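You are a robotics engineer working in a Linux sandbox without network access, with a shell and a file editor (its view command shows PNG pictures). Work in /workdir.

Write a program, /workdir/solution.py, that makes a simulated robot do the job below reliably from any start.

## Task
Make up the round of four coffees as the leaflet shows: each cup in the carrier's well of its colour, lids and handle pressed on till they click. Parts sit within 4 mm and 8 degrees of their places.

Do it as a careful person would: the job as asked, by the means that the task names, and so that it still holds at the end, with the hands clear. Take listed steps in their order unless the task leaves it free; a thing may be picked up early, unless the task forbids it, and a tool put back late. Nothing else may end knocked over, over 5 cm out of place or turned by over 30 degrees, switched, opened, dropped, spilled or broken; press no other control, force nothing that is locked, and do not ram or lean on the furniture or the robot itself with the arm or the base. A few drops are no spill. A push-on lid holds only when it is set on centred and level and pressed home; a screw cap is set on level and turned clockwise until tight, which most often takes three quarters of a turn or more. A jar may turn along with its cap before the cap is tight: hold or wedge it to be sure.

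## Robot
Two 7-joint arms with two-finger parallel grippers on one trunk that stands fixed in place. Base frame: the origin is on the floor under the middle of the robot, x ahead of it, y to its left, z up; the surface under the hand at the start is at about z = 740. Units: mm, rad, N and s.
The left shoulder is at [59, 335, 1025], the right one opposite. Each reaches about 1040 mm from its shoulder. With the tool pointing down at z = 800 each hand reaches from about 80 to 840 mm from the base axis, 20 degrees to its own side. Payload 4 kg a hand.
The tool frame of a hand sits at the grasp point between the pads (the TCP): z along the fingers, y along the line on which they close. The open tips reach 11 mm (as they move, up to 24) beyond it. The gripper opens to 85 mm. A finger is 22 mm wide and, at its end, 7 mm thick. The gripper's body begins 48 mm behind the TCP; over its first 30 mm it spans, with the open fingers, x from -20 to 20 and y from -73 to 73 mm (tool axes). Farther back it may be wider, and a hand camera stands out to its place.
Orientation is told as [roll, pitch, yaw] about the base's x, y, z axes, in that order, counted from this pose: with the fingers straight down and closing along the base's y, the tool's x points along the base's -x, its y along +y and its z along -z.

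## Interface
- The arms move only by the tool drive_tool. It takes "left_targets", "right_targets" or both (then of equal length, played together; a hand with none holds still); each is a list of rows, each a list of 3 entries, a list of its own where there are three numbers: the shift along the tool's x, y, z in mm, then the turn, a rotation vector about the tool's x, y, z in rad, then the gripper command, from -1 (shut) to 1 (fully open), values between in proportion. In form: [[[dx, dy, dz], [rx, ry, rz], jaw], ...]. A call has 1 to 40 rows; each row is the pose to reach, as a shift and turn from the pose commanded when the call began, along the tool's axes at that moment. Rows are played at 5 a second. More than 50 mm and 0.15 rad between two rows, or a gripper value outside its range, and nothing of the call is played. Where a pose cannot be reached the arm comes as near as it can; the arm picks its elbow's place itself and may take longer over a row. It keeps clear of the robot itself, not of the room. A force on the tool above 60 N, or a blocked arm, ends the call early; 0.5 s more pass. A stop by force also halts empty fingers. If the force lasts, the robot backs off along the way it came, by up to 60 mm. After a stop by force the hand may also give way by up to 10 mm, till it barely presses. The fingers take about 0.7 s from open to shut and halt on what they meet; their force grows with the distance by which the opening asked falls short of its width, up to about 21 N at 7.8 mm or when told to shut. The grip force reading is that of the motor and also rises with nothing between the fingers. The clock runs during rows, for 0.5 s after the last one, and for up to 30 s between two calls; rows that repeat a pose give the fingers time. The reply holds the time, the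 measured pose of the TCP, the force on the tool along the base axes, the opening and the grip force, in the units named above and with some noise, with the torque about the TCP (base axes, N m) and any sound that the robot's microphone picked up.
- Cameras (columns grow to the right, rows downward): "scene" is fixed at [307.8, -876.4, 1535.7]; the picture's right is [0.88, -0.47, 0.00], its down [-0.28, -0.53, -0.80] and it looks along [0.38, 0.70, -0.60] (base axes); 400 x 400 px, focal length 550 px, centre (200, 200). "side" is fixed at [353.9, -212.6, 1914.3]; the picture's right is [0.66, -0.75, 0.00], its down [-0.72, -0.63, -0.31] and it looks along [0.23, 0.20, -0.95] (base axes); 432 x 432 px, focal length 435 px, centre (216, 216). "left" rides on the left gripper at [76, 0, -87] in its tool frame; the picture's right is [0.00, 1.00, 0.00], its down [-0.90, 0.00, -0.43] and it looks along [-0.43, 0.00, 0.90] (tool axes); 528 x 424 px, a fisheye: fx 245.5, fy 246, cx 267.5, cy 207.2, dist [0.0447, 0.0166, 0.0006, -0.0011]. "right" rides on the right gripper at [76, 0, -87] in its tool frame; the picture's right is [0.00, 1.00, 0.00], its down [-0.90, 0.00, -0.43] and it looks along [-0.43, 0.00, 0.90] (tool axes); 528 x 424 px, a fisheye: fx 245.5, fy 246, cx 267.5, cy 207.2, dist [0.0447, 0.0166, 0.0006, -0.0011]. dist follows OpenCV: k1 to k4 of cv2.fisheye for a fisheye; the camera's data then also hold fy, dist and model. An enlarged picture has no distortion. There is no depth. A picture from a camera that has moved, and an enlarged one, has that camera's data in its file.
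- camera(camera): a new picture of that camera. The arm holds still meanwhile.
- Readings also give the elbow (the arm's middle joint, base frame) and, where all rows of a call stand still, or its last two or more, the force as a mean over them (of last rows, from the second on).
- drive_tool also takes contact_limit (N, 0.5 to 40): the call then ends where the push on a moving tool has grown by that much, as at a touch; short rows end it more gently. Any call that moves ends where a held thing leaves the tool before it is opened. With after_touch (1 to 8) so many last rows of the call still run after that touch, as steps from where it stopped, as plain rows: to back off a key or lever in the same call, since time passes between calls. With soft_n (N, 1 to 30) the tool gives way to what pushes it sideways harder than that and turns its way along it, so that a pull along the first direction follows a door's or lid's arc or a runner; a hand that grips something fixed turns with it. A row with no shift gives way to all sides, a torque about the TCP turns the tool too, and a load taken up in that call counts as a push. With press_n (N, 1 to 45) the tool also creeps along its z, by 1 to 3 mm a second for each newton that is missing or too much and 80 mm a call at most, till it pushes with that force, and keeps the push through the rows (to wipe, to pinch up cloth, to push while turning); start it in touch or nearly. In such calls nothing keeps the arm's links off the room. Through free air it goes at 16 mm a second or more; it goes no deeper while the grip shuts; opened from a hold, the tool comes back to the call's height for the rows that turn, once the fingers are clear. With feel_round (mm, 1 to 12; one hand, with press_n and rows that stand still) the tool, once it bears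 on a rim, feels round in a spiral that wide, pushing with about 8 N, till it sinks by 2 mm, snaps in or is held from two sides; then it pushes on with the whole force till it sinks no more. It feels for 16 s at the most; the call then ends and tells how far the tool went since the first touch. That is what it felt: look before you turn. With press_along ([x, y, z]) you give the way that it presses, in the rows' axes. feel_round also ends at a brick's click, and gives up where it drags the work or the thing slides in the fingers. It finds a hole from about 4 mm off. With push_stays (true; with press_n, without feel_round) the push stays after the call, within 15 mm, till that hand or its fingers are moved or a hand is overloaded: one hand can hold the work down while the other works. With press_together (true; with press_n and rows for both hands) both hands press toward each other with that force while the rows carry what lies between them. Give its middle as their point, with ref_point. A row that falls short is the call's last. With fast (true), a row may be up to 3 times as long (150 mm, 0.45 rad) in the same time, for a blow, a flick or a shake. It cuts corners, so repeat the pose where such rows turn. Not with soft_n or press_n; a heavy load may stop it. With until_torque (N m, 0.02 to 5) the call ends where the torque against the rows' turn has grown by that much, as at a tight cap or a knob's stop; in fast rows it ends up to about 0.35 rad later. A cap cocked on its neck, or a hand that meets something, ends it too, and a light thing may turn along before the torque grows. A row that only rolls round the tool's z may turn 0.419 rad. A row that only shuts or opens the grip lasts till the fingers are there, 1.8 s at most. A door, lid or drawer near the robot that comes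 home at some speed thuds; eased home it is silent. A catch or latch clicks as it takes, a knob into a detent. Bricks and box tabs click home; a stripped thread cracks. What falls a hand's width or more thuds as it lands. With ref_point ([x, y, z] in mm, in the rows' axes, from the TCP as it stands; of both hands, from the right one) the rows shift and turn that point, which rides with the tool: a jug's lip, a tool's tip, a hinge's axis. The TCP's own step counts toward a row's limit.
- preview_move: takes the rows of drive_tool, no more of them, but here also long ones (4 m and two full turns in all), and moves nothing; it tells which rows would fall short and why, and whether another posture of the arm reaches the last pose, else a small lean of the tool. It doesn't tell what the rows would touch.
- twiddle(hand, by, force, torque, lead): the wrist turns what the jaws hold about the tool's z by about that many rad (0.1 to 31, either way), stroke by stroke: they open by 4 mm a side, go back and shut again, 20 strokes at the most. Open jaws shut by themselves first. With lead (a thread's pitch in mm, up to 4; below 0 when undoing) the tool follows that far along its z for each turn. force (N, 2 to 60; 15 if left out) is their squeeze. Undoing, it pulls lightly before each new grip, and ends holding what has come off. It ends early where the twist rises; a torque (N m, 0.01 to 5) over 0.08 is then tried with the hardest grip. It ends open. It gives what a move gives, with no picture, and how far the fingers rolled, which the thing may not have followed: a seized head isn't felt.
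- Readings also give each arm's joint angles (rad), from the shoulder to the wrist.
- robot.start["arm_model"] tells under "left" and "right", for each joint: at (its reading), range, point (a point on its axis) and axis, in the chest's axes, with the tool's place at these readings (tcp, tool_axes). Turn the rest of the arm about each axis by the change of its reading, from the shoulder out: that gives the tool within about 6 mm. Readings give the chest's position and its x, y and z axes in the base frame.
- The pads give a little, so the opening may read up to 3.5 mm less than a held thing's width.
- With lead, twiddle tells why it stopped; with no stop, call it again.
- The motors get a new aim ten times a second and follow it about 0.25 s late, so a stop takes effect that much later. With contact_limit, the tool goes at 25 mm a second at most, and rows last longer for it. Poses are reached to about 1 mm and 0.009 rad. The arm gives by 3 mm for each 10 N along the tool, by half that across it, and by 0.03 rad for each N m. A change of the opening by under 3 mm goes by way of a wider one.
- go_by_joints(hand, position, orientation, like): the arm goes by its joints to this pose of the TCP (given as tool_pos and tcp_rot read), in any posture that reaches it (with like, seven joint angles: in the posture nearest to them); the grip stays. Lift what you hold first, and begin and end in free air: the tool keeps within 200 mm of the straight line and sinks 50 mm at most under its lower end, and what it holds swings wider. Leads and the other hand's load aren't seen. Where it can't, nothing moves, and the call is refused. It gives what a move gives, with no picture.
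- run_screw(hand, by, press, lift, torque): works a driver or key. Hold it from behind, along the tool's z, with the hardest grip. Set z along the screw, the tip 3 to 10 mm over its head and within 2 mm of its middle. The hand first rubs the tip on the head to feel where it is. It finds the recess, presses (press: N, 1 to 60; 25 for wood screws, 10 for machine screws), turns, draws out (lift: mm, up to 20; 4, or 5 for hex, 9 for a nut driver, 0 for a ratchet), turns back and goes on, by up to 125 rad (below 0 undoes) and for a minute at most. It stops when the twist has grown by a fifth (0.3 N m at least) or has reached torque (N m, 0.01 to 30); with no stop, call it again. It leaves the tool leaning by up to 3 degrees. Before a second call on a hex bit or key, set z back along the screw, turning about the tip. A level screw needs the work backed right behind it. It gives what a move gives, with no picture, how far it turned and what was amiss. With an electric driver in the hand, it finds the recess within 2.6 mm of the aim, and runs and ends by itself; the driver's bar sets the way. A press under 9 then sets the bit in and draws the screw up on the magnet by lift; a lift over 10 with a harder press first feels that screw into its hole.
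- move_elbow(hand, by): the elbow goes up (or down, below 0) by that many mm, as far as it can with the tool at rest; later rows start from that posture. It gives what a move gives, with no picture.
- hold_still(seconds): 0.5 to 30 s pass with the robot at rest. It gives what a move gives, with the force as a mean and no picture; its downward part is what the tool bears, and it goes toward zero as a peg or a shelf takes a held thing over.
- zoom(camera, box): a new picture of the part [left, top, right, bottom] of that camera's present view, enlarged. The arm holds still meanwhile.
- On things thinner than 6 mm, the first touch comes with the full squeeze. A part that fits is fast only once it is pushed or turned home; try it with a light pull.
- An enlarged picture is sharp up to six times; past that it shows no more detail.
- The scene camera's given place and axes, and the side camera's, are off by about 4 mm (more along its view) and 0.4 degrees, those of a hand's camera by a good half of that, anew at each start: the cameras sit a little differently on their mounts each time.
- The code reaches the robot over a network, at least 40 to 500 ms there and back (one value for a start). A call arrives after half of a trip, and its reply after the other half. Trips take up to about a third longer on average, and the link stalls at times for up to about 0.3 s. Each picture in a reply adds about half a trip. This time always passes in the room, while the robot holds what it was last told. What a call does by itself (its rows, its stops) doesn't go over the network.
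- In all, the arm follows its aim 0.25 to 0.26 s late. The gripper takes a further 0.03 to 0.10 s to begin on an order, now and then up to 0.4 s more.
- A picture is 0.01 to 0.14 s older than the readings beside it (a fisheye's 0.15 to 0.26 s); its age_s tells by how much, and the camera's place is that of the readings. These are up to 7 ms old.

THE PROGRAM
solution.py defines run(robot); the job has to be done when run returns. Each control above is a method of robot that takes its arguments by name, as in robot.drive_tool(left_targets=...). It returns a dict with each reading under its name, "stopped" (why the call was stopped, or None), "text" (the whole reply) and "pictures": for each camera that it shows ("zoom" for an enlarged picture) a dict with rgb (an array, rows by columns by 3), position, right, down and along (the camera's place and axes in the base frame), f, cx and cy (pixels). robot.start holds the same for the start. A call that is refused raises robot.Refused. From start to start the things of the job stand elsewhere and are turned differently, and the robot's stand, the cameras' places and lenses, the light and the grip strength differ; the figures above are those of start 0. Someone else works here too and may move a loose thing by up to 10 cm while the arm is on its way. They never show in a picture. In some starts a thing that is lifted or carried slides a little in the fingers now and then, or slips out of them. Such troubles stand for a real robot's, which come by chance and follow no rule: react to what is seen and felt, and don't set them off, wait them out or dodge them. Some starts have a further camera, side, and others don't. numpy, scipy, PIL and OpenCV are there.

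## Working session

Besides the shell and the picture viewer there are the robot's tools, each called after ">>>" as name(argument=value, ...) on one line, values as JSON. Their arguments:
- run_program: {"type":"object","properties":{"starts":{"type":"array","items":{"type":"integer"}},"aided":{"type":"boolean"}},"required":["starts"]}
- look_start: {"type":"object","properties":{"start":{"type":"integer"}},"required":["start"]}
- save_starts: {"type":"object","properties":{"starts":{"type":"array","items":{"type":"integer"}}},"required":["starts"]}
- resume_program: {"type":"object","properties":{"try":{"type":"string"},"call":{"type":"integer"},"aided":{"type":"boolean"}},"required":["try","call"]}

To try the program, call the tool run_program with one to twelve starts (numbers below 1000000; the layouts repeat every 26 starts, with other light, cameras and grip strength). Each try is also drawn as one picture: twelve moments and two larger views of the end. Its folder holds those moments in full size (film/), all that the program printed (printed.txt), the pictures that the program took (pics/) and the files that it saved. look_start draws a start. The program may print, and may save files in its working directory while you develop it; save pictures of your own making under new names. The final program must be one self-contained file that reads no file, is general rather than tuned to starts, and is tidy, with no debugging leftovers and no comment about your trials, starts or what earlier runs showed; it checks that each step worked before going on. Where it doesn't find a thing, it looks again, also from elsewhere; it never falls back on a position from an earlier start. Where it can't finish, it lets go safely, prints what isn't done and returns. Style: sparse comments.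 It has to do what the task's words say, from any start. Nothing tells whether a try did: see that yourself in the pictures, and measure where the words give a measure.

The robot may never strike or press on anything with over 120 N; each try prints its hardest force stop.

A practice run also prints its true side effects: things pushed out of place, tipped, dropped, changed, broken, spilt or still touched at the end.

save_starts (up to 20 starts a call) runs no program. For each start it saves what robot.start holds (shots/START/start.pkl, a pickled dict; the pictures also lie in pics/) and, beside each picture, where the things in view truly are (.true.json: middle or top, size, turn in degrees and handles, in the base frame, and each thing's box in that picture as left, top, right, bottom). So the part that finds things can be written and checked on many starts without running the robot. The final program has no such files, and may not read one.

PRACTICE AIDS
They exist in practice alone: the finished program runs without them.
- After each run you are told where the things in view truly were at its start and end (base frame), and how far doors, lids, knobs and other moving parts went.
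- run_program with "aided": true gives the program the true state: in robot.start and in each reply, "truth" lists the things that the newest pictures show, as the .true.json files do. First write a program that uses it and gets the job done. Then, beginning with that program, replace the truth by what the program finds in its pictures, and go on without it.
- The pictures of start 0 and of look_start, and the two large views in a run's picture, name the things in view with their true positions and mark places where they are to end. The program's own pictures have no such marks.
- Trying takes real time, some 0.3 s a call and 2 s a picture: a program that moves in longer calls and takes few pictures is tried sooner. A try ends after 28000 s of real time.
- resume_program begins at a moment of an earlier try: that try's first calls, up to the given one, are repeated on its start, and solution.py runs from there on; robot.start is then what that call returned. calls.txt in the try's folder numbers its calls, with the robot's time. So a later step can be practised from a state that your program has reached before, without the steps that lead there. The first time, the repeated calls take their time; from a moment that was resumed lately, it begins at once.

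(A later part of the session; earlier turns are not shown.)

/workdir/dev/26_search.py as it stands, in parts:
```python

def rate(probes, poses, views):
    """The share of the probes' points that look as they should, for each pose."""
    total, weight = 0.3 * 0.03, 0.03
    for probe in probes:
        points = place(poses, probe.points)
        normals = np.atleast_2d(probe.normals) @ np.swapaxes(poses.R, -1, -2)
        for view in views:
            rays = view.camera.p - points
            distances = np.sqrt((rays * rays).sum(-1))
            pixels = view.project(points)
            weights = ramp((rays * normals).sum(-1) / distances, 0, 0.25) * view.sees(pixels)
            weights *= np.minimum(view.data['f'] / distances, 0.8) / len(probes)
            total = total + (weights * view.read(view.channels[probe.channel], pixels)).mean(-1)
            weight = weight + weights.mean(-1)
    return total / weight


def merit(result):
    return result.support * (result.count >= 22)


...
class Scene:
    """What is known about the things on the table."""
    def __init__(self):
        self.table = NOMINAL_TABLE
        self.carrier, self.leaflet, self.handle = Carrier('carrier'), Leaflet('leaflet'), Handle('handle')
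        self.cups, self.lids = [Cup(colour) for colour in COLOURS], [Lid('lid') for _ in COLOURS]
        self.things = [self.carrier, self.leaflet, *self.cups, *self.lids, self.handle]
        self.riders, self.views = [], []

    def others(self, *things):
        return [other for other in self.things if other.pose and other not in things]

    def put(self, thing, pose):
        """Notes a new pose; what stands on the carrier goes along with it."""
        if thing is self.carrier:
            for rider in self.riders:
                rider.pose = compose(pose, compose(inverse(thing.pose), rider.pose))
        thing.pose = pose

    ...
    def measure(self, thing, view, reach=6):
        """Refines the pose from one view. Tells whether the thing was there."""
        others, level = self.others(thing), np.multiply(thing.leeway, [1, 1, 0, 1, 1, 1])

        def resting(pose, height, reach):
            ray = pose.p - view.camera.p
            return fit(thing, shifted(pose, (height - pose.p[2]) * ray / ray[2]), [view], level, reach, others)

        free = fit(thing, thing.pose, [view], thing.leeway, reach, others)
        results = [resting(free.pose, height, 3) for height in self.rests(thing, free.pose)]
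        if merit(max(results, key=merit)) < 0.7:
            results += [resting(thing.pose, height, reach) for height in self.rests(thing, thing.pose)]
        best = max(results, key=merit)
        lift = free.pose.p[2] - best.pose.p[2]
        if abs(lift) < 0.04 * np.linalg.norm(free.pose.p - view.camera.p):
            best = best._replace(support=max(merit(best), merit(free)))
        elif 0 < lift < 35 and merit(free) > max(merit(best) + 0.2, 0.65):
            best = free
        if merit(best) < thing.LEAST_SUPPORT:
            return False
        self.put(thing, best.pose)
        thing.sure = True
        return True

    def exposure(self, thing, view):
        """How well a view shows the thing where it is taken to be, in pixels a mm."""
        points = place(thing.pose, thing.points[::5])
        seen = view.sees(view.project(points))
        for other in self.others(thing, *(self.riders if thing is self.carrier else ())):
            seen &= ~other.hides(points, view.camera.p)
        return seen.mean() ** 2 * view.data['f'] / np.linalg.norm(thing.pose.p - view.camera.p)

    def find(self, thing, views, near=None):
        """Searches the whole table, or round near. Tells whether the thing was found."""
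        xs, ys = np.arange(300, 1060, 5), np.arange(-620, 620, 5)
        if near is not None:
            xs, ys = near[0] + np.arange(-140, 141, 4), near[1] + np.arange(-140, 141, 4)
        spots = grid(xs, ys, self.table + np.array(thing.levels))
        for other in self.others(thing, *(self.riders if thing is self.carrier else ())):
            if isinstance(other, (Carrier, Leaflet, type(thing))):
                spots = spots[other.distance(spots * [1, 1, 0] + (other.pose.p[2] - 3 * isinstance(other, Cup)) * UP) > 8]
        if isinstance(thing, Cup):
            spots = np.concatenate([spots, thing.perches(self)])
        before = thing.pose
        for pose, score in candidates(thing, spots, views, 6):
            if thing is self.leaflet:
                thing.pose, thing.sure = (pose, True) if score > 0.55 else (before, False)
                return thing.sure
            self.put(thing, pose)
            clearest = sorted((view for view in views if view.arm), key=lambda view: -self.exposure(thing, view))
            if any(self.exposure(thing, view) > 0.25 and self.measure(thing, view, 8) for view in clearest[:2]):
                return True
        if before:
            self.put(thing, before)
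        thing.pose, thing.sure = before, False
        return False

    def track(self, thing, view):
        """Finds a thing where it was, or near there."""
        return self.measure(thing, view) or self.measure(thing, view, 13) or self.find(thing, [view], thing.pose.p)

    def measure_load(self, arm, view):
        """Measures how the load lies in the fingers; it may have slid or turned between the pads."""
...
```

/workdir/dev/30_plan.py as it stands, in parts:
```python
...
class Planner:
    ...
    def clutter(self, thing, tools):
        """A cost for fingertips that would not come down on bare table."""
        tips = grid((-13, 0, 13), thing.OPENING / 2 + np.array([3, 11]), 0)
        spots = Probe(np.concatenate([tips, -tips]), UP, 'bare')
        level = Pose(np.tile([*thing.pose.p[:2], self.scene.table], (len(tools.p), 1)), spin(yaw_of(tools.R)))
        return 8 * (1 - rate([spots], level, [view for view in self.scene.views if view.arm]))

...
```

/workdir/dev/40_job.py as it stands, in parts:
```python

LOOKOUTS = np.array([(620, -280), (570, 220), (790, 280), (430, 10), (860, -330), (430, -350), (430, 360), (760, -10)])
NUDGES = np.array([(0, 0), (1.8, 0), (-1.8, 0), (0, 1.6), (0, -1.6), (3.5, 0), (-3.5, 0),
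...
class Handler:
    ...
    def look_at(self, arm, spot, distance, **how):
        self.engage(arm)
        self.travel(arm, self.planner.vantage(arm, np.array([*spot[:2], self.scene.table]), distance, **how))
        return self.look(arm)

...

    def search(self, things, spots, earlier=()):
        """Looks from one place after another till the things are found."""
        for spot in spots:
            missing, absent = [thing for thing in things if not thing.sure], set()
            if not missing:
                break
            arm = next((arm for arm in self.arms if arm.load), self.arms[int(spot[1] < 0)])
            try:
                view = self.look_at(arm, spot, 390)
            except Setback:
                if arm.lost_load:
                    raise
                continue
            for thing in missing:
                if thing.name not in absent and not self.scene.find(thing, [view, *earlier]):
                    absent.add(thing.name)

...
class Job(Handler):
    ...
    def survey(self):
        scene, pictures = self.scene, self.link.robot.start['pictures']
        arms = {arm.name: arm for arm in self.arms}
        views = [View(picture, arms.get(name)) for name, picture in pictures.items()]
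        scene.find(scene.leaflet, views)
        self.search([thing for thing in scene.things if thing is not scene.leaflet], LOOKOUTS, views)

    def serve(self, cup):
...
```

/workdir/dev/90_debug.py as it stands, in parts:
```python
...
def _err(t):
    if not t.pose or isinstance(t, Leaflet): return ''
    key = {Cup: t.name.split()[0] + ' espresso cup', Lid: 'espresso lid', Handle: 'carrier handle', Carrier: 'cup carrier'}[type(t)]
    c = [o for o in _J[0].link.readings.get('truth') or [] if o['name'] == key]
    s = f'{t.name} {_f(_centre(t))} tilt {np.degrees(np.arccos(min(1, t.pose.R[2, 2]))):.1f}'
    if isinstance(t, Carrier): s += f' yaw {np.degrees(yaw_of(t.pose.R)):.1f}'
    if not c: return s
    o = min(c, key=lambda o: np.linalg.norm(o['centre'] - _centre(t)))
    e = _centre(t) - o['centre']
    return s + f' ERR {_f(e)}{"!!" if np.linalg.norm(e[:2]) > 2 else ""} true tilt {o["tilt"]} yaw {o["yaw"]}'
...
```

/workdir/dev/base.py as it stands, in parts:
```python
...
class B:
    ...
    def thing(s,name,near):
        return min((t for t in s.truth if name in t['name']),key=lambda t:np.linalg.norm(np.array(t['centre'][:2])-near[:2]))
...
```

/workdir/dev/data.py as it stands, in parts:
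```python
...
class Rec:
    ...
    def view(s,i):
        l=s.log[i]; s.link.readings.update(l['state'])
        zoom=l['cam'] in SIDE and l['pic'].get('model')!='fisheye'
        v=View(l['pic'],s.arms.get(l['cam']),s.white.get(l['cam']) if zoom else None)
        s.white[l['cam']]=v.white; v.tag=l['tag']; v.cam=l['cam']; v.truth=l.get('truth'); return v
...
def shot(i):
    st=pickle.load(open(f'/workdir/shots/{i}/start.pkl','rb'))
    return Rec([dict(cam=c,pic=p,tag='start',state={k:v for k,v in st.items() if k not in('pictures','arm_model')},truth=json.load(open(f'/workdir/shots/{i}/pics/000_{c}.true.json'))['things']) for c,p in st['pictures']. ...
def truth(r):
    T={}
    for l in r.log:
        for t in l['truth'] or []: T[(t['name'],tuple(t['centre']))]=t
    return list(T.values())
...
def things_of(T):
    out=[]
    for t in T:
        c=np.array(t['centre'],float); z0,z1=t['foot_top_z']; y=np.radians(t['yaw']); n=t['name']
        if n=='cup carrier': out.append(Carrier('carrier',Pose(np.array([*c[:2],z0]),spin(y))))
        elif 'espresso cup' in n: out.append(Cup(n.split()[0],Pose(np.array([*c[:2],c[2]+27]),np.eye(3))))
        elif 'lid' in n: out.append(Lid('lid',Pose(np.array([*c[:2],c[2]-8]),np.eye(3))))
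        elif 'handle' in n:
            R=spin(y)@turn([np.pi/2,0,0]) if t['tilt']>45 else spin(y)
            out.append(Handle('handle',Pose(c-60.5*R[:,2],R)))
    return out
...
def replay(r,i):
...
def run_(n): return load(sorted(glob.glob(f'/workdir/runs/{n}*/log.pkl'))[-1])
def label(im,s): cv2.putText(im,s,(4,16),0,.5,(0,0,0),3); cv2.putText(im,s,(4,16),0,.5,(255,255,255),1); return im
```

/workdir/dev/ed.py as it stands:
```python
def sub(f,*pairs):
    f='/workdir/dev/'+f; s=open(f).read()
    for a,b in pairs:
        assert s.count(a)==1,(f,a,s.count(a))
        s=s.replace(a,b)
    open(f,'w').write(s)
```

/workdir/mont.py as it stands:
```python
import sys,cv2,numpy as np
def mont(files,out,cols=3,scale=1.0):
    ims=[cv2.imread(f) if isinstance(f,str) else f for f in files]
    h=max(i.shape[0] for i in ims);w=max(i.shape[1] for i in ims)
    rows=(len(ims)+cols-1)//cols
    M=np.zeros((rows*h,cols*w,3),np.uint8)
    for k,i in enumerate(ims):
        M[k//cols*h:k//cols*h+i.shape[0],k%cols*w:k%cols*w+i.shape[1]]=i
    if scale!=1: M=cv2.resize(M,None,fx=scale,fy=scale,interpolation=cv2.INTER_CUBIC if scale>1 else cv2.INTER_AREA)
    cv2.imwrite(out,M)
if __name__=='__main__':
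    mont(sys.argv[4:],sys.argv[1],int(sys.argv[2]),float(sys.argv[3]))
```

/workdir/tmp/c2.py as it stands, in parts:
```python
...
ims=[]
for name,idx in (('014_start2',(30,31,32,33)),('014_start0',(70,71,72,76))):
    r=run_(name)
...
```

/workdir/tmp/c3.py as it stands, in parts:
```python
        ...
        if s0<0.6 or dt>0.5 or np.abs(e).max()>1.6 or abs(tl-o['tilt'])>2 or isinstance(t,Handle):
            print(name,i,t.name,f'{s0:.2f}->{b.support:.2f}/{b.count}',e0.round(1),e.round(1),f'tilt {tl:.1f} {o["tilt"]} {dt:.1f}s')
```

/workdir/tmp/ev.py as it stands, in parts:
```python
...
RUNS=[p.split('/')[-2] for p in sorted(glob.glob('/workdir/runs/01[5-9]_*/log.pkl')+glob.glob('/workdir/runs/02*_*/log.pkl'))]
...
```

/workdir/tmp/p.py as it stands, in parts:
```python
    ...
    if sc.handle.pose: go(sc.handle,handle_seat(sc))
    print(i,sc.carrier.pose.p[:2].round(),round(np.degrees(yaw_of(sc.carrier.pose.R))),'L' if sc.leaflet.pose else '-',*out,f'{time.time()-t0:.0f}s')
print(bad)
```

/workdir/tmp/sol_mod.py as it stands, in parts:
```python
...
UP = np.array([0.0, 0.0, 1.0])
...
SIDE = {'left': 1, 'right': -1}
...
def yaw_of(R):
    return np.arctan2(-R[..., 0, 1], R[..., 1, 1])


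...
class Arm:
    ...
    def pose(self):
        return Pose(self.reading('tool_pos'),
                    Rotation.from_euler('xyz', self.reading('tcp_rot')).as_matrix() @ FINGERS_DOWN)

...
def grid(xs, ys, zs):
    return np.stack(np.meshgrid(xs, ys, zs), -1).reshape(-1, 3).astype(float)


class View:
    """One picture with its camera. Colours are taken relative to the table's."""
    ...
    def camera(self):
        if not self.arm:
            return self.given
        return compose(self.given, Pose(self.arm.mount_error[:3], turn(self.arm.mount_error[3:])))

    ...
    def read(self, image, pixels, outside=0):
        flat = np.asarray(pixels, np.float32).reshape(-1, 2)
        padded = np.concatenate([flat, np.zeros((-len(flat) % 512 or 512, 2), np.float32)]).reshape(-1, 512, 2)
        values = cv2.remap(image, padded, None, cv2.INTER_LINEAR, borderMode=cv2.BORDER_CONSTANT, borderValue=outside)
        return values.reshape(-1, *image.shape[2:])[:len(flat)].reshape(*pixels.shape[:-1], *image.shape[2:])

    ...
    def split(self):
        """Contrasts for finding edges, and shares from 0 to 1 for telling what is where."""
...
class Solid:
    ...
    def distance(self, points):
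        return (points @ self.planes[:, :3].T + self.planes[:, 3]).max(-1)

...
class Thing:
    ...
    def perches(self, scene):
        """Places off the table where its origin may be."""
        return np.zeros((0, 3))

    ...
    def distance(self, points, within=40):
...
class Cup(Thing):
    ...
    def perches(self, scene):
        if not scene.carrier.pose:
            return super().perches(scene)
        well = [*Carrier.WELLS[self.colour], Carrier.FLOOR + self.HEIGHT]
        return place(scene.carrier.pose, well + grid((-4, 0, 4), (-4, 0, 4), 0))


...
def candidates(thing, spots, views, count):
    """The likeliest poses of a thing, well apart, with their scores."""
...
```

```bash
cd /workdir && export PYTHONPATH=dev:tmp:$PYTHONPATH OMP_NUM_THREADS=1 OPENBLAS_NUM_THREADS=1 && python3 - <<'E'
from ed import sub
sub('26_search.py',
("        best = max(results, key=merit)\n",
 """        doubt = 0.02 * np.linalg.norm(thing.pose.p - view.camera.p) ** 2 / 200 ** 2
        best = max(results, key=lambda result: merit(result) - doubt * (abs(result.pose.p[2] - thing.pose.p[2]) > 8))
"""))
E
cat > tmp/ev3.py <<'E'
# the survey, from the start pictures and the first looks
from data import *
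from ev import RUNS
import time
for name in RUNS[int(sys.argv[1]):]:
    k=int(name.split('start')[1])
    if not os.path.exists(f'/workdir/shots/{k}'): continue
    r=run_(name); s=shot(k); early=[s.view(i) for i in range(len(s.log))]; ts=things_of(truth(s))
    n=next(i for i,l in enumerate(r.log) if np.any(l['arms']['left'][0]) or np.any(l['arms']['right'][0]))-3
    sc=Scene(); t0=time.time(); sc.find(sc.leaflet,early); out=f'{name} looks {n} leaflet {sc.leaflet.sure}'
    for i in range(n):
        v=r.view(i); absent=set(); ts+=things_of(v.truth)
        for t in [sc.leaflet]+[t for t in sc.things if t is not sc.leaflet]:
            if not t.sure and t.name not in absent and not sc.find(t,[v,*early]): absent.add(t.name)
    out+=f' -> {sc.leaflet.pose and sc.leaflet.pose.p}'
    for t in sc.things:
        if t is sc.leaflet or isinstance(t,Handle) and t.sure: continue
        if not t.sure: out+=f' | {t.name} missing'; continue
        e=min((t.pose.p-x.pose.p for x in ts if x.name==t.name),key=np.linalg.norm)
        if np.linalg.norm(e)>7: out+=f' | {t.name} {e.round(0)}'
    print(out,f'{time.time()-t0:.0f}s')
E
python3 tmp/ev3.py 0
```

```text
015_start0 looks 5 leaflet True -> [860.  35. 740.] 8s
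015_start12 looks 2 leaflet True -> [795. -30. 740.] | red cup [ 5.  5. -1.] | blue cup [ 7.  3. -1.] 9s
015_start2 looks 1 leaflet True -> [815.  -5. 740.] 5s
015_start5 looks 2 leaflet False -> None | green cup [-5. -8. 17.] | blue cup [  4.  -1. -18.] 12s
016_start1 looks 1 leaflet True -> [810. -20. 740.] | red cup [ -4.  26. -18.] 6s
016_start3 looks 2 leaflet True -> [815. -15. 740.] 7s
016_start4 looks 1 leaflet False -> [780. -70. 740.] 7s
016_start6 looks 5 leaflet True -> [870.  30. 740.] 8s
016_start7 looks 2 leaflet True -> [835.  80. 740.] 5s
016_start8 looks 1 leaflet True -> [815. -40. 740.] 5s
```

```bash
cd /workdir && export PYTHONPATH=dev:tmp:$PYTHONPATH OMP_NUM_THREADS=1 OPENBLAS_NUM_THREADS=1 && cat > tmp/c5.py <<'E'
from data import *
ims=[]
def sq(v): return cv2.resize(v.rgb.astype(np.uint8)[...,::-1],(390,330))
for k in (5,14,17,18):
    s=shot(k); vs=[s.view(i) for i in range(4)]; sc=Scene()
    spots=grid(np.arange(300,1060,5),np.arange(-620,620,5),740.)
    print(k,[(p.p,round(yaw_of(p.R),2),round(x,2)) for p,x in candidates(sc.leaflet,spots,vs,2)])
    for v in vs: print('   ',v.cam,[(p.p,round(x,2)) for p,x in candidates(sc.leaflet,spots,[v],1)])
    ims+=[label(sq(v),f'{k} {v.cam}') for v in vs if v.cam!='right']
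r=run_('015_start5')
for i in (0,1,2,3):
    v=r.view(i); ims.append(label(sq(v),f'5 look {i}')); print(i,[(p.p,round(x,2)) for p,x in candidates(sc.leaflet,spots,[v],1)])
cv2.imwrite('tmp/a.png',np.vstack([np.hstack(ims[i:i+4]) for i in range(0,16,4)]))
E
python3 tmp/c5.py
```

```text
5 [(array([1020.,  425.,  740.]), np.float64(0.08), np.float64(0.48)), (array([ 830., -100.,  740.]), np.float64(-0.0), np.float64(0.41))]
    scene [(array([ 835., -125.,  740.]), np.float64(0.81))]
    right [(array([ 425., -240.,  740.]), np.float64(0.4))]
    left [(array([535.,  70., 740.]), np.float64(0.38))]
    side [(array([830., -90., 740.]), np.float64(0.8))]
14 [(array([785., -30., 740.]), np.float64(-0.0), np.float64(0.52)), (array([ 415., -200.,  740.]), np.float64(0.12), np.float64(0.34))]
    scene [(array([790., -15., 740.]), np.float64(0.75))]
    right [(array([ 410., -210.,  740.]), np.float64(0.46))]
    left [(array([810., -25., 740.]), np.float64(0.51))]
    side [(array([790., -45., 740.]), np.float64(0.81))]
17 [(array([810., 100., 740.]), np.float64(-0.04), np.float64(0.55)), (array([815., 120., 740.]), np.float64(-0.04), np.float64(0.32))]
    scene [(array([810., 100., 740.]), np.float64(0.78))]
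    right [(array([515., -80., 740.]), np.float64(0.36))]
    left [(array([650., 130., 740.]), np.float64(0.39))]
    side [(array([820., 110., 740.]), np.float64(0.77))]
18 [(array([810., -80., 740.]), np.float64(0.04), np.float64(0.55)), (array([820., -65., 740.]), np.float64(0.08), np.float64(0.38))]
    scene [(array([825., -75., 740.]), np.float64(0.81))]
    right [(array([810., -75., 740.]), np.float64(0.67))]
    left [(array([525., -90., 740.]), np.float64(0.34))]
    side [(array([805., -80., 740.]), np.float64(0.8))]
0 [(array([825., -85., 740.]), np.float64(0.8))]
1 [(array([600.,  70., 740.]), np.float64(0.39))]
2 [(array([515.,  50., 740.]), np.float64(0.31))]
3 [(array([ 465., -195.,  740.]), np.float64(0.55))]
```

View /workdir/tmp/a.png

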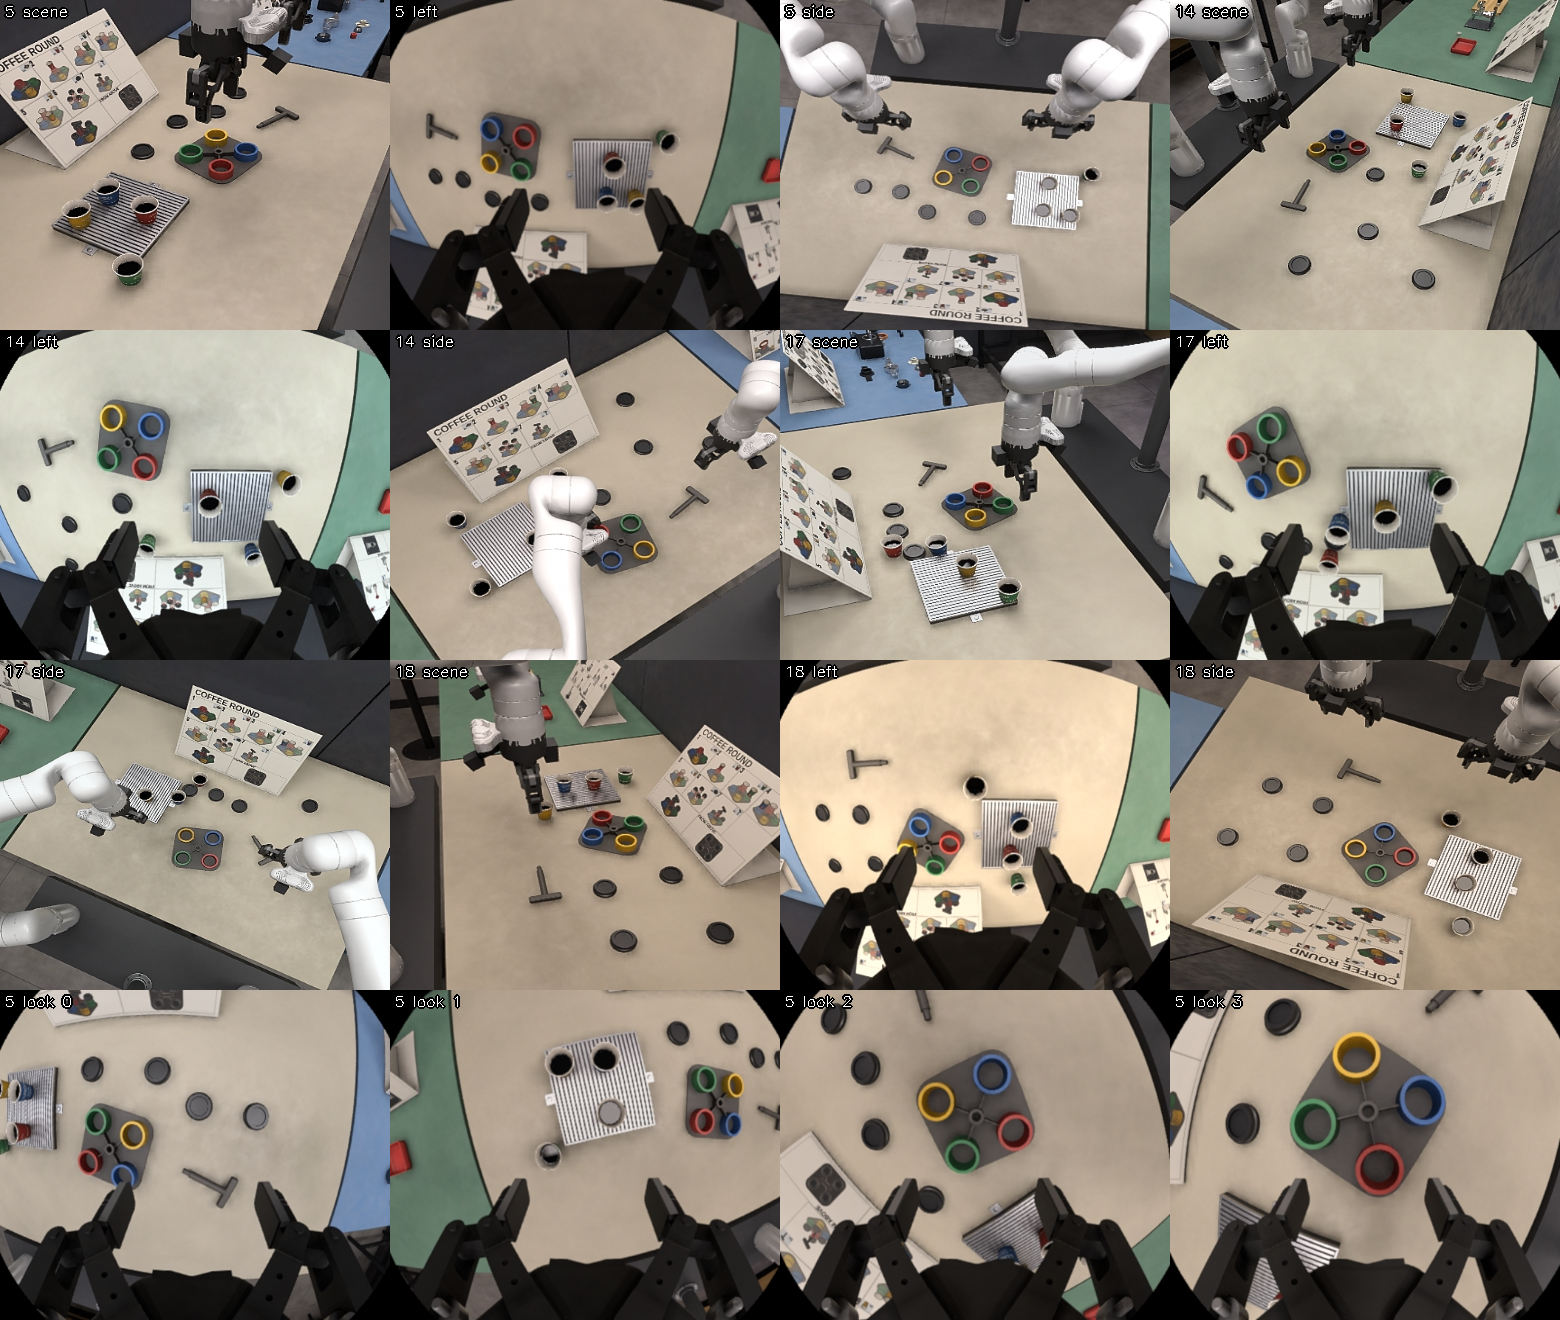

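```bash
cd /workdir && export PYTHONPATH=dev:tmp:$PYTHONPATH OMP_NUM_THREADS=1 OPENBLAS_NUM_THREADS=1 && python3 - <<'E'
from ed import sub
s=open('dev/26_search.py').read()
a=s.index("    def find(self"); b=s.index("    def track(")
s=s[:a]+'''    def find_leaflet(self, views):
        """The leaflet is only kept clear of, so a rough place from a single view will do."""
        spots = grid(*TABLE_TOP, self.table)
        found = [candidate for view in views for candidate in candidates(self.leaflet, spots, [view], 1)]
        pose, score = max(found, key=lambda candidate: candidate[1], default=(None, 0))
        if score > 0.68:
            self.leaflet.pose = pose
        return score > 0.68

    def find(self, thing, views, near=None):
        """Searches the whole table, or round near. Tells whether the thing was found."""
        if thing is self.leaflet:
            thing.sure = self.find_leaflet(views)
            return thing.sure
        area = TABLE_TOP if near is None else np.add.outer(near[:2], np.arange(-140, 141, 4))
        spots = grid(*area, self.table + np.array(thing.levels))
        for other in self.others(thing, *(self.riders if thing is self.carrier else ())):
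            if isinstance(other, (Carrier, Leaflet, type(thing))):
                height = other.pose.p[2] - 3 * isinstance(other, Cup)
                spots = spots[other.distance(spots * [1, 1, 0] + height * UP) > 8]
        if isinstance(thing, Cup):
            spots = np.concatenate([spots, thing.perches(self)])
        before = thing.pose
        for pose, _ in candidates(thing, spots, views, 6):
            self.put(thing, pose)
            clearest = sorted(views, key=lambda view: -self.exposure(thing, view))[:2]
            if any(self.exposure(thing, view) > 0.25 and self.measure(thing, view, 8) for view in clearest):
                return True
        if before:
            self.put(thing, before)
        thing.pose, thing.sure = before, False
        return False

'''+s[b:]
s=s.replace("\n\ndef rate(","\n\nTABLE_TOP = np.arange(300, 1060, 5), np.arange(-620, 620, 5)\n\n\ndef rate(",1)
s=s.replace("self.things = [self.carrier, self.leaflet,","self.things = [self.carrier, self.leaflet,")
open('dev/26_search.py','w').write(s)
sub('40_job.py',
("LOOKOUTS = np.array([(620, -280), (570, 220), (790, 280), (430, 10), (860, -330), (430, -350), (430, 360), (760, -10)])",
 "LOOKOUTS = np.array([(620, -280), (710, -10), (570, 220), (790, 280), (430, 10), (860, -330), (430, -350), (430, 360)])"),
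("""    def search(self, things, spots, earlier=()):
        \"\"\"Looks from one place after another till the things are found.\"\"\"
        for spot in spots:
""","""    def search(self, things, spots, together=1):
        \"\"\"Looks from one place after another till the things are found, in so many views taken together.\"\"\"
        views = []
        for spot in spots:
"""),
("                view = self.look_at(arm, spot, 390)\n","                views.append(self.look_at(arm, spot, 390))\n"),
("""            for thing in missing:
                if thing.name not in absent and not self.scene.find(thing, [view, *earlier]):
""","""            for thing in missing if len(views) >= together else ():
                if thing.name not in absent and not self.scene.find(thing, views[-together:]):
"""),
("""        scene, pictures = self.scene, self.link.robot.start['pictures']
        arms = {arm.name: arm for arm in self.arms}
        views = [View(picture, arms.get(name)) for name, picture in pictures.items()]
        scene.find(scene.leaflet, views)
        self.search([thing for thing in scene.things if thing is not scene.leaflet], LOOKOUTS, views)
""","""        pictures = self.link.robot.start['pictures']
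        self.scene.find_leaflet([View(picture) for name, picture in pictures.items() if name not in SIDE])
        self.search(self.scene.things, LOOKOUTS, 3)
"""))
sub('30_plan.py',("[view for view in self.scene.views if view.arm]","self.scene.views"))
E
cat > tmp/ev4.py <<'E'
# in-hand measuring, played through each carry
from data import *
from ev import RUNS
import time,collections
def cen(t,pose): return pose.p+{Cup:-27,Lid:8,Handle:60.5}[type(t)]*pose.R[:,2]
R=collections.defaultdict(list)
for name in ['014_start2']+RUNS:
    r=run_(name); last=None
    for i,l in enumerate(r.log):
        ld=l['arms'][l['cam']][1]
        if ld is None: last=None; continue
        sc,a,v=replay(r,i); t=a.load
        if last is None: a.first_hold=a.hold
        else: a.hold,a.first_hold=last
        t0=time.time(); b=sc.measure_load(a,v); dt=time.time()-t0; last=a.hold,a.first_hold
        key={Cup: t.name.split()[0] + ' espresso cup', Lid: 'espresso lid', Handle: 'carrier handle'}[type(t)]
        c=[o for o in v.truth if o['name']==key]
        if not c: continue
        o=min(c,key=lambda o:np.linalg.norm(o['centre']-cen(t,t.pose)))
        e=cen(t,t.pose)-o['centre']; tl=np.degrees(np.arccos(min(1,t.pose.R[2,2])))
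        R[type(t).__name__].append((np.linalg.norm(e[:2]),abs(e[2]),abs(tl-o['tilt']),b.support,dt))
        if np.linalg.norm(e[:2])>2.2 or abs(e[2])>2.6 or abs(tl-o['tilt'])>2.6:
            print(name,i,t.name,f'{b.support:.2f}/{b.count}',e.round(1),f'tilt {tl:.1f} {o["tilt"]} {dt:.1f}s')
for k in R: print(k,len(R[k]),'xy z tilt sup t\n',np.quantile(R[k],[.02,.5,.9,.98,1],axis=0).T)
E
time python3 tmp/ev4.py
```

```text
015_start0 20 red cup 0.73/0 [-0.3 -0.9  2.6] tilt 0.7 0 0.1s
015_start12 40 yellow cup 0.84/83 [-2.1 -0.8  1.4] tilt 2.2 0 0.1s
015_start12 64 handle 0.99/76 [-0.6  2.6 -1.2] tilt 90.2 90 0.0s
015_start2 57 handle 0.91/65 [0.2 2.3 1.4] tilt 92.1 90 0.1s
015_start2 60 handle 0.87/45 [-0.8  2.1 -2.1] tilt 1.7 1 0.1s
015_start5 58 handle 0.94/64 [0.7 2.3 0.3] tilt 91.9 90 0.0s
016_start1 58 handle 0.88/75 [-2.3  2.  -1.2] tilt 90.1 90 0.0s
016_start1 59 handle 0.99/76 [-0.9 -0.7 -2.9] tilt 37.5 38 0.0s
016_start3 10 red cup 0.81/71 [-0.7  3.2  2.5] tilt 2.9 0 1.7s
016_start3 50 lid 0.85/79 [ 0.7 -0.  -1. ] tilt 8.0 0 1.2s
016_start4 25 green cup 0.86/74 [ 2.4 -1.1  2.1] tilt 2.9 1 0.1s
016_start4 58 lid 1.00/74 [-0.4 -0.4  0.6] tilt 0.0 4 0.0s
016_start4 59 lid 0.86/64 [-0.9  0.3 -3.4] tilt 14.6 3 1.2s
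016_start4 60 lid 0.63/0 [-0.5  1.2 -3.1] tilt 14.6 3 1.2s
016_start6 14 red cup 0.92/62 [ 1.7 -0.3  3.1] tilt 2.4 2 0.1s
016_start6 16 red cup 0.87/62 [2.  0.2 3.4] tilt 0.9 4 0.1s
016_start6 17 red cup 0.48/0 [2.  0.  3.1] tilt 0.9 6 1.6s
016_start6 18 red cup 0.93/61 [2.  0.2 3.5] tilt 0.4 6 0.0s
016_start6 19 red cup 0.67/58 [ 2.9 -1.3  6.1] tilt 1.5 6 1.5s
016_start6 33 green cup 0.83/67 [1.2 0.2 2.2] tilt 2.3 5 0.1s
016_start6 65 lid 0.81/68 [ 0.4 -0.6  1. ] tilt 0.3 5 0.0s
016_start6 66 lid 0.91/71 [ 0.7 -0.1 -0.1] tilt 8.8 4 1.5s
016_start6 76 lid 0.84/77 [-2.7  0.7 -2.4] tilt 4.6 5 0.1s
016_start6 82 handle 0.95/41 [-2.1  1.6 -1.2] tilt 0.8 3 0.1s
016_start7 37 blue cup 0.89/83 [-0.4 -4.  -3. ] tilt 2.8 0 0.1s
Cup 198 xy z tilt sup t
 [[0.11 0.6  1.29 2.29 3.99]
 [0.01 0.57 1.69 3.14 6.1 ]
 [0.01 0.36 1.17 2.9  5.61]
 [0.63 0.86 0.93 0.94 0.95]
 [0.04 0.06 0.08 1.69 2.  ]]
Lid 124 xy z tilt sup t
 [[ 0.1   0.68  1.14  1.62  2.76]
 [ 0.02  0.29  0.76  1.84  3.39]
 [ 0.    0.26  1.    6.49 11.55]
 [ 0.67  0.95  1.    1.    1.  ]
 [ 0.03  0.04  0.06  1.27  1.52]]
Handle 40 xy z tilt sup t
 [[0.3  1.04 2.36 2.74 2.98]
 [0.05 1.54 2.2  2.65 2.9 ]
 [0.02 0.44 1.72 2.1  2.16]
 [0.78 0.93 0.96 0.99 0.99]
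 [0.03 0.05 0.06 0.06 0.07]]
real	1m5.911s
user	1m5.550s
sys	0m0.243s
```

```bash
cd /workdir && ls && ls dev tmp && wc -l dev/*.py && cat build.sh && cat dev/10_core.py
```

```text
build.sh
dev
mont.py
pics
runs
shots
solution.py
start0
tmp
tr.sh
trace.txt
dev:
10_core.py
20_view.py
22_things.py
24_fit.py
26_search.py
30_plan.py
40_job.py
90_debug.py
base.py
cam.py
collect1.py
collect2.py
data.py
ed.py

tmp:
014_start12.png
014_start5.png
a.png
b.png
b.py
c.py
c1.py
c2.py
c3.py
c4.py
c5.py
cal.pkl
cups.py
ev.py
ev2.py
ev3.py
ev4.py
h.py
h2.py
k.py
p.py
s.py
s2.py
sol_mod.py
t.py
t2.py
t3.py
v.py
  266 dev/10_core.py
   98 dev/20_view.py
  257 dev/22_things.py
  108 dev/24_fit.py
  172 dev/26_search.py
  183 dev/30_plan.py
  393 dev/40_job.py
   79 dev/90_debug.py
   55 dev/base.py
   21 dev/cam.py
   31 dev/collect1.py
   27 dev/collect2.py
   66 dev/data.py
    6 dev/ed.py
 1762 total
cd /workdir; cat dev/[1-4][0-9]_*.py > solution.py; [ "$1" = final ] || cat dev/90_debug.py >> solution.py; python3 -m pyflakes solution.py 2>/dev/null; python3 -c "import solution"; wc -l solution.py
"""Makes up the coffee round: four cups into their wells, four lids, then the handle.

Lengths are in mm and angles in rad, in the base frame unless a name says otherwise.
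"""
from collections import namedtuple
from contextlib import suppress
from itertools import islice

import cv2
import numpy as np
from scipy.optimize import least_squares
from scipy.spatial import ConvexHull
from scipy.spatial.transform import Rotation

UP = np.array([0.0, 0.0, 1.0])
FINGERS_DOWN = np.diag([-1.0, 1.0, -1.0])
SIDE = {'left': 1, 'right': -1}
FULL_OPENING = 85.0

Pose = namedtuple('Pose', 'p R')


class Setback(Exception):
    """A step did not work out; it may be tried again after a new look."""


def turn(vector):
    return Rotation.from_rotvec(vector).as_matrix()


def turn_of(matrix):
    return Rotation.from_matrix(matrix).as_rotvec()


def spin(yaw):
    return turn(np.multiply.outer(yaw, UP))


def wrap(angle, period=2 * np.pi):
    return (angle + period / 2) % period - period / 2


def unit(v):
    return v / np.maximum(np.linalg.norm(v, axis=-1, keepdims=True), 1e-9)


def aim(yaw, tilt=0.0):
    """Tool axes. A positive tilt takes the camera under the hand, a negative one over it."""
    return spin(yaw) @ turn(np.multiply.outer(tilt, [0.0, -1.0, 0.0])) @ FINGERS_DOWN


def yaw_of(R):
    return np.arctan2(-R[..., 0, 1], R[..., 1, 1])


def shifted(pose, by):
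    return Pose(pose.p + by, pose.R)


def compose(a, b):
    return Pose(a.p + (a.R @ b.p[..., None])[..., 0], a.R @ b.R)


def inverse(a):
    return Pose(-a.R.T @ a.p, a.R.T)


def place(pose, points):
    return points @ np.swapaxes(pose.R, -1, -2) + pose.p[..., None, :]


def sweep(a, b, yaw_change=None, least=2):
    """Closely spaced poses from a to b, turning about the vertical by yaw_change."""
    if yaw_change is None:
        yaw_change = wrap(yaw_of(b.R) - yaw_of(a.R))
    rest = turn_of(a.R.T @ spin(-yaw_change) @ b.R)
    count = least + int(max(np.linalg.norm(b.p - a.p) / 8, (abs(yaw_change) + np.linalg.norm(rest)) / 0.05))
    t = np.linspace(0, 1, count)
    return Pose(a.p + np.outer(t, b.p - a.p), spin(t * yaw_change) @ a.R @ turn(np.outer(t, rest)))


def pick(path, index):
    return Pose(path.p[index], path.R[index])


def paced(path, step, swing=0.125, ramp=2):
    """Poses along a path, one for each row, with a soft start and end."""
    angles = np.linalg.norm(turn_of(np.swapaxes(path.R[:-1], 1, 2) @ path.R[1:]), axis=1)
    lengths = np.linalg.norm(np.diff(path.p, axis=0), axis=1)
    reached = np.concatenate([[0], np.cumsum(np.maximum(lengths / step, angles / swing) + 1e-9)])
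    speeds = np.convolve(np.ones(int(np.ceil(reached[-1]))), np.ones(ramp))
    at = np.interp(np.cumsum(speeds) / speeds.sum() * reached[-1], reached, np.arange(len(reached)))
    i = np.minimum(at.astype(int), len(reached) - 2)
    t = (at - i)[:, None]
    return Pose(path.p[i] + t * (path.p[i + 1] - path.p[i]),
                path.R[i] @ turn(t * turn_of(np.swapaxes(path.R[i], 1, 2) @ path.R[i + 1])))


def tip_length(opening):
    """How far the fingertips reach beyond the TCP."""
    return np.sqrt(57.15 ** 2 - (opening / 2 - 5.5) ** 2) - 32.6


def box_corners(xs, ys, zs):
    return np.array([[x, y, z] for x in xs for y in ys for z in zs], float)


def hand_blocks(opening):
    """The fingers and the palm as convex blocks of eight corners, in tool axes."""
    half, tip = opening / 2, tip_length(opening)
    blocks = [box_corners((-20, 20), (-38, 38), (-80, -48))]
    for s in (-1, 1):
        blocks.append(box_corners((-11, 11), (s * half, s * (half + 7)), (tip - 38, tip)))
        for low, high in (((13.5, half + 7, half + 11, tip - 24), (13.5, half - 2, half + 25, tip - 44)),
                          ((14.0, half + 10, half + 26, tip - 44), (14.0, 38, 72, -78)),
                          ((19.5, half - 3, half + 11, tip - 42), (19.5, 6, 20, -80))):
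            blocks.append(np.array([[x * end[0], s * y, end[3]]
                                    for x in (-1, 1) for end in (low, high) for y in end[1:3]]))
    return blocks


class Link:
    """The connection to the robot; keeps the newest readings and counts clicks."""

    def __init__(self, robot):
        self.robot = robot
        self.readings = dict(robot.start)
        self.clicks = 0

    def call(self, control, **arguments):
        try:
            reply = getattr(self.robot, control)(**arguments)
        except self.robot.Refused as refusal:
            raise Setback(f'{control} was refused: {refusal}') from None
        self.readings.update(reply)
        sound = str(reply.get('heard', ''))
        self.clicks += 'snap' in sound or 'click' in sound
        return reply


class Arm:
    def __init__(self, link, name):
        self.link, self.name, self.side = link, name, SIDE[name]
        model = link.readings['arm_model'][name]
        points = np.array(model['point'])
        self.shoulder = points[1] + link.readings['chest position']
        self.upper_arm = np.linalg.norm(points[3] - points[1])
        self.forearm = np.linalg.norm(points[5] - points[3])
        self.hand_length = np.linalg.norm(model['tcp'] - points[5])
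        self.ordered = self.pose
        self.jaw = min(self.opening, FULL_OPENING)
        self.mount_error, self.calibrated = np.zeros(6), False
        self.resting_place = Pose(np.array([470.0, 540.0 * self.side, 1080.0]), aim(np.pi + 0.4 * self.side))
        self.load = self.hold = self.taken_from = None
        self.setbacks = 0

    def reading(self, what):
        return np.array(self.link.readings[f'{self.name}_{what}'], float)

    @property
    def pose(self):
        return Pose(self.reading('tool_pos'),
                    Rotation.from_euler('xyz', self.reading('tcp_rot')).as_matrix() @ FINGERS_DOWN)

    @property
    def opening(self):
        return float(self.reading('opening'))

    @property
    def lost_load(self):
        return self.load is not None and self.opening < self.load.WIDTH - 8

    def posture(self, poses):
        """With the elbow up: spare reach, joints 5, 6 and 7."""
        x, y, z = np.moveaxis(poses.R, -1, 0)
        span = poses.p - self.hand_length * z - self.shoulder
        d = np.linalg.norm(span, axis=-1, keepdims=True)
        out = span / d
        lift = unit(UP - out * out[..., 2:])
        along = np.clip((self.forearm ** 2 + d ** 2 - self.upper_arm ** 2) / (2 * d * self.forearm), -1, 1)
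        forearm = along * out - np.sqrt(1 - along ** 2) * lift
        hinge = np.cross(lift, out)
        spare = np.minimum(self.upper_arm + self.forearm - d[..., 0], d[..., 0] - 290)
        twist = np.arctan2((z * hinge).sum(-1), (z * np.cross(hinge, forearm)).sum(-1))
        bend = np.arccos(np.clip((forearm * z).sum(-1), -1, 1))
        roll = -self.side * np.arctan2((forearm * y).sum(-1), (forearm * x).sum(-1))
        return spare, twist, bend, roll

    def strain(self, poses):
        """A cost for awkward postures, infinite for those out of reach."""
        spare, twist, bend, roll = self.posture(poses)
        within = (spare > 10) & (bend > 0.3) & (bend < 1.92) & (abs(twist) < 1.9) & (abs(roll) < 2.75)
        cost = sum(np.maximum(excess, 0) ** 2 for excess in (
            (45 - spare) / 35, (0.7 - bend) / 0.35, (bend - 1.7) / 0.25, (abs(twist) - 1.2) / 0.7,
            (abs(roll) - 1.7) / 0.7))
        return np.where(within, cost, np.inf)

    def rows(self, poses):
        start = self.ordered
        shifts, turns = (poses.p - start.p) @ start.R, turn_of(start.R.T @ poses.R)
        for i in range(1, len(turns)):
            other_way = turns[i] - 2 * np.pi * unit(turns[i])
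            if np.linalg.norm(other_way - turns[i - 1]) < np.linalg.norm(turns[i] - turns[i - 1]):
                turns[i] = other_way
        jaw = float(np.clip(2 * self.jaw / FULL_OPENING - 1, -1, 1))
        return [[shift.tolist(), vector.tolist(), jaw] for shift, vector in zip(shifts, turns)]

    def can_follow(self, path):
        """Asks the robot itself whether the path is within its reach."""
        marks = np.unique(np.linspace(0, len(path.p) - 1, min(38, len(path.p))).round().astype(int))
        reply = self.link.call('preview_move', **{f'{self.name}_targets': self.rows(pick(path, marks))})
        return 'fall short' not in reply['text']

    def play(self, poses, **options):
        """Plays one row for each pose. Returns False if a touch ended the move early."""
        while len(poses.p):
            far = np.linalg.norm(turn_of(self.ordered.R.T @ poses.R), axis=1) > 2.9
            count = min(40, np.argmax(far) if far.any() else len(far))
            part, poses = pick(poses, slice(count)), pick(poses, slice(count, None))
            reply = self.link.call('drive_tool', **{f'{self.name}_targets': self.rows(part)}, **options)
            if 'out of reach' in reply['text']:
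                self.ordered = self.pose
                raise Setback(f'the {self.name} arm fell short')
            if reply['stopped']:
                self.ordered = self.pose
                return False
            self.ordered = pick(part, -1)
        return True

    def follow(self, path, step=45, ramp=2):
        if not self.play(paced(path, step, ramp=ramp)):
            raise Setback(f'the {self.name} hand was stopped on its way')
        if np.linalg.norm(self.pose.p - self.ordered.p) > 4:
            self.ordered = self.pose

    def move(self, pose, step=45):
        self.follow(sweep(self.ordered, pose), step)

    def rise(self, by, step=25):
        self.move(shifted(self.ordered, by * UP), step)

    def go_by_joints(self, pose, like):
        angles = Rotation.from_matrix(pose.R @ FINGERS_DOWN).as_euler('xyz')
        self.link.call('go_by_joints', hand=self.name, position=pose.p.tolist(), orientation=angles.tolist(), like=like)
        self.ordered = self.pose

    def feel(self, by, limit, step=5):
        """Moves slowly till the push grows by limit. Returns True if it did."""
        path = sweep(self.ordered, shifted(self.ordered, by))
        return not self.play(paced(path, step, ramp=1), contact_limit=limit)

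    def set_jaw(self, opening):
        self.jaw = opening
        self.play(pick(sweep(self.ordered, self.ordered), [0, 0, 0]))

    def settle(self, pose, point=np.zeros(3), tolerance=0.5):
        """Corrects the arm's sag and friction till a point on the tool is where pose has it."""
        self.move(pose, 20)
        for _ in range(4):
            now = self.pose
            miss = pose.p + pose.R @ point - now.p - now.R @ point
            lean = turn_of(pose.R @ now.R.T)
            if np.linalg.norm(miss * [1, 1, 0.5]) < tolerance and np.linalg.norm(lean) < 0.012:
                break
            R = turn(0.8 * lean) @ self.ordered.R
            self.play(Pose((self.ordered.p + 0.8 * miss + (self.ordered.R - R) @ point)[None], R[None]))
```

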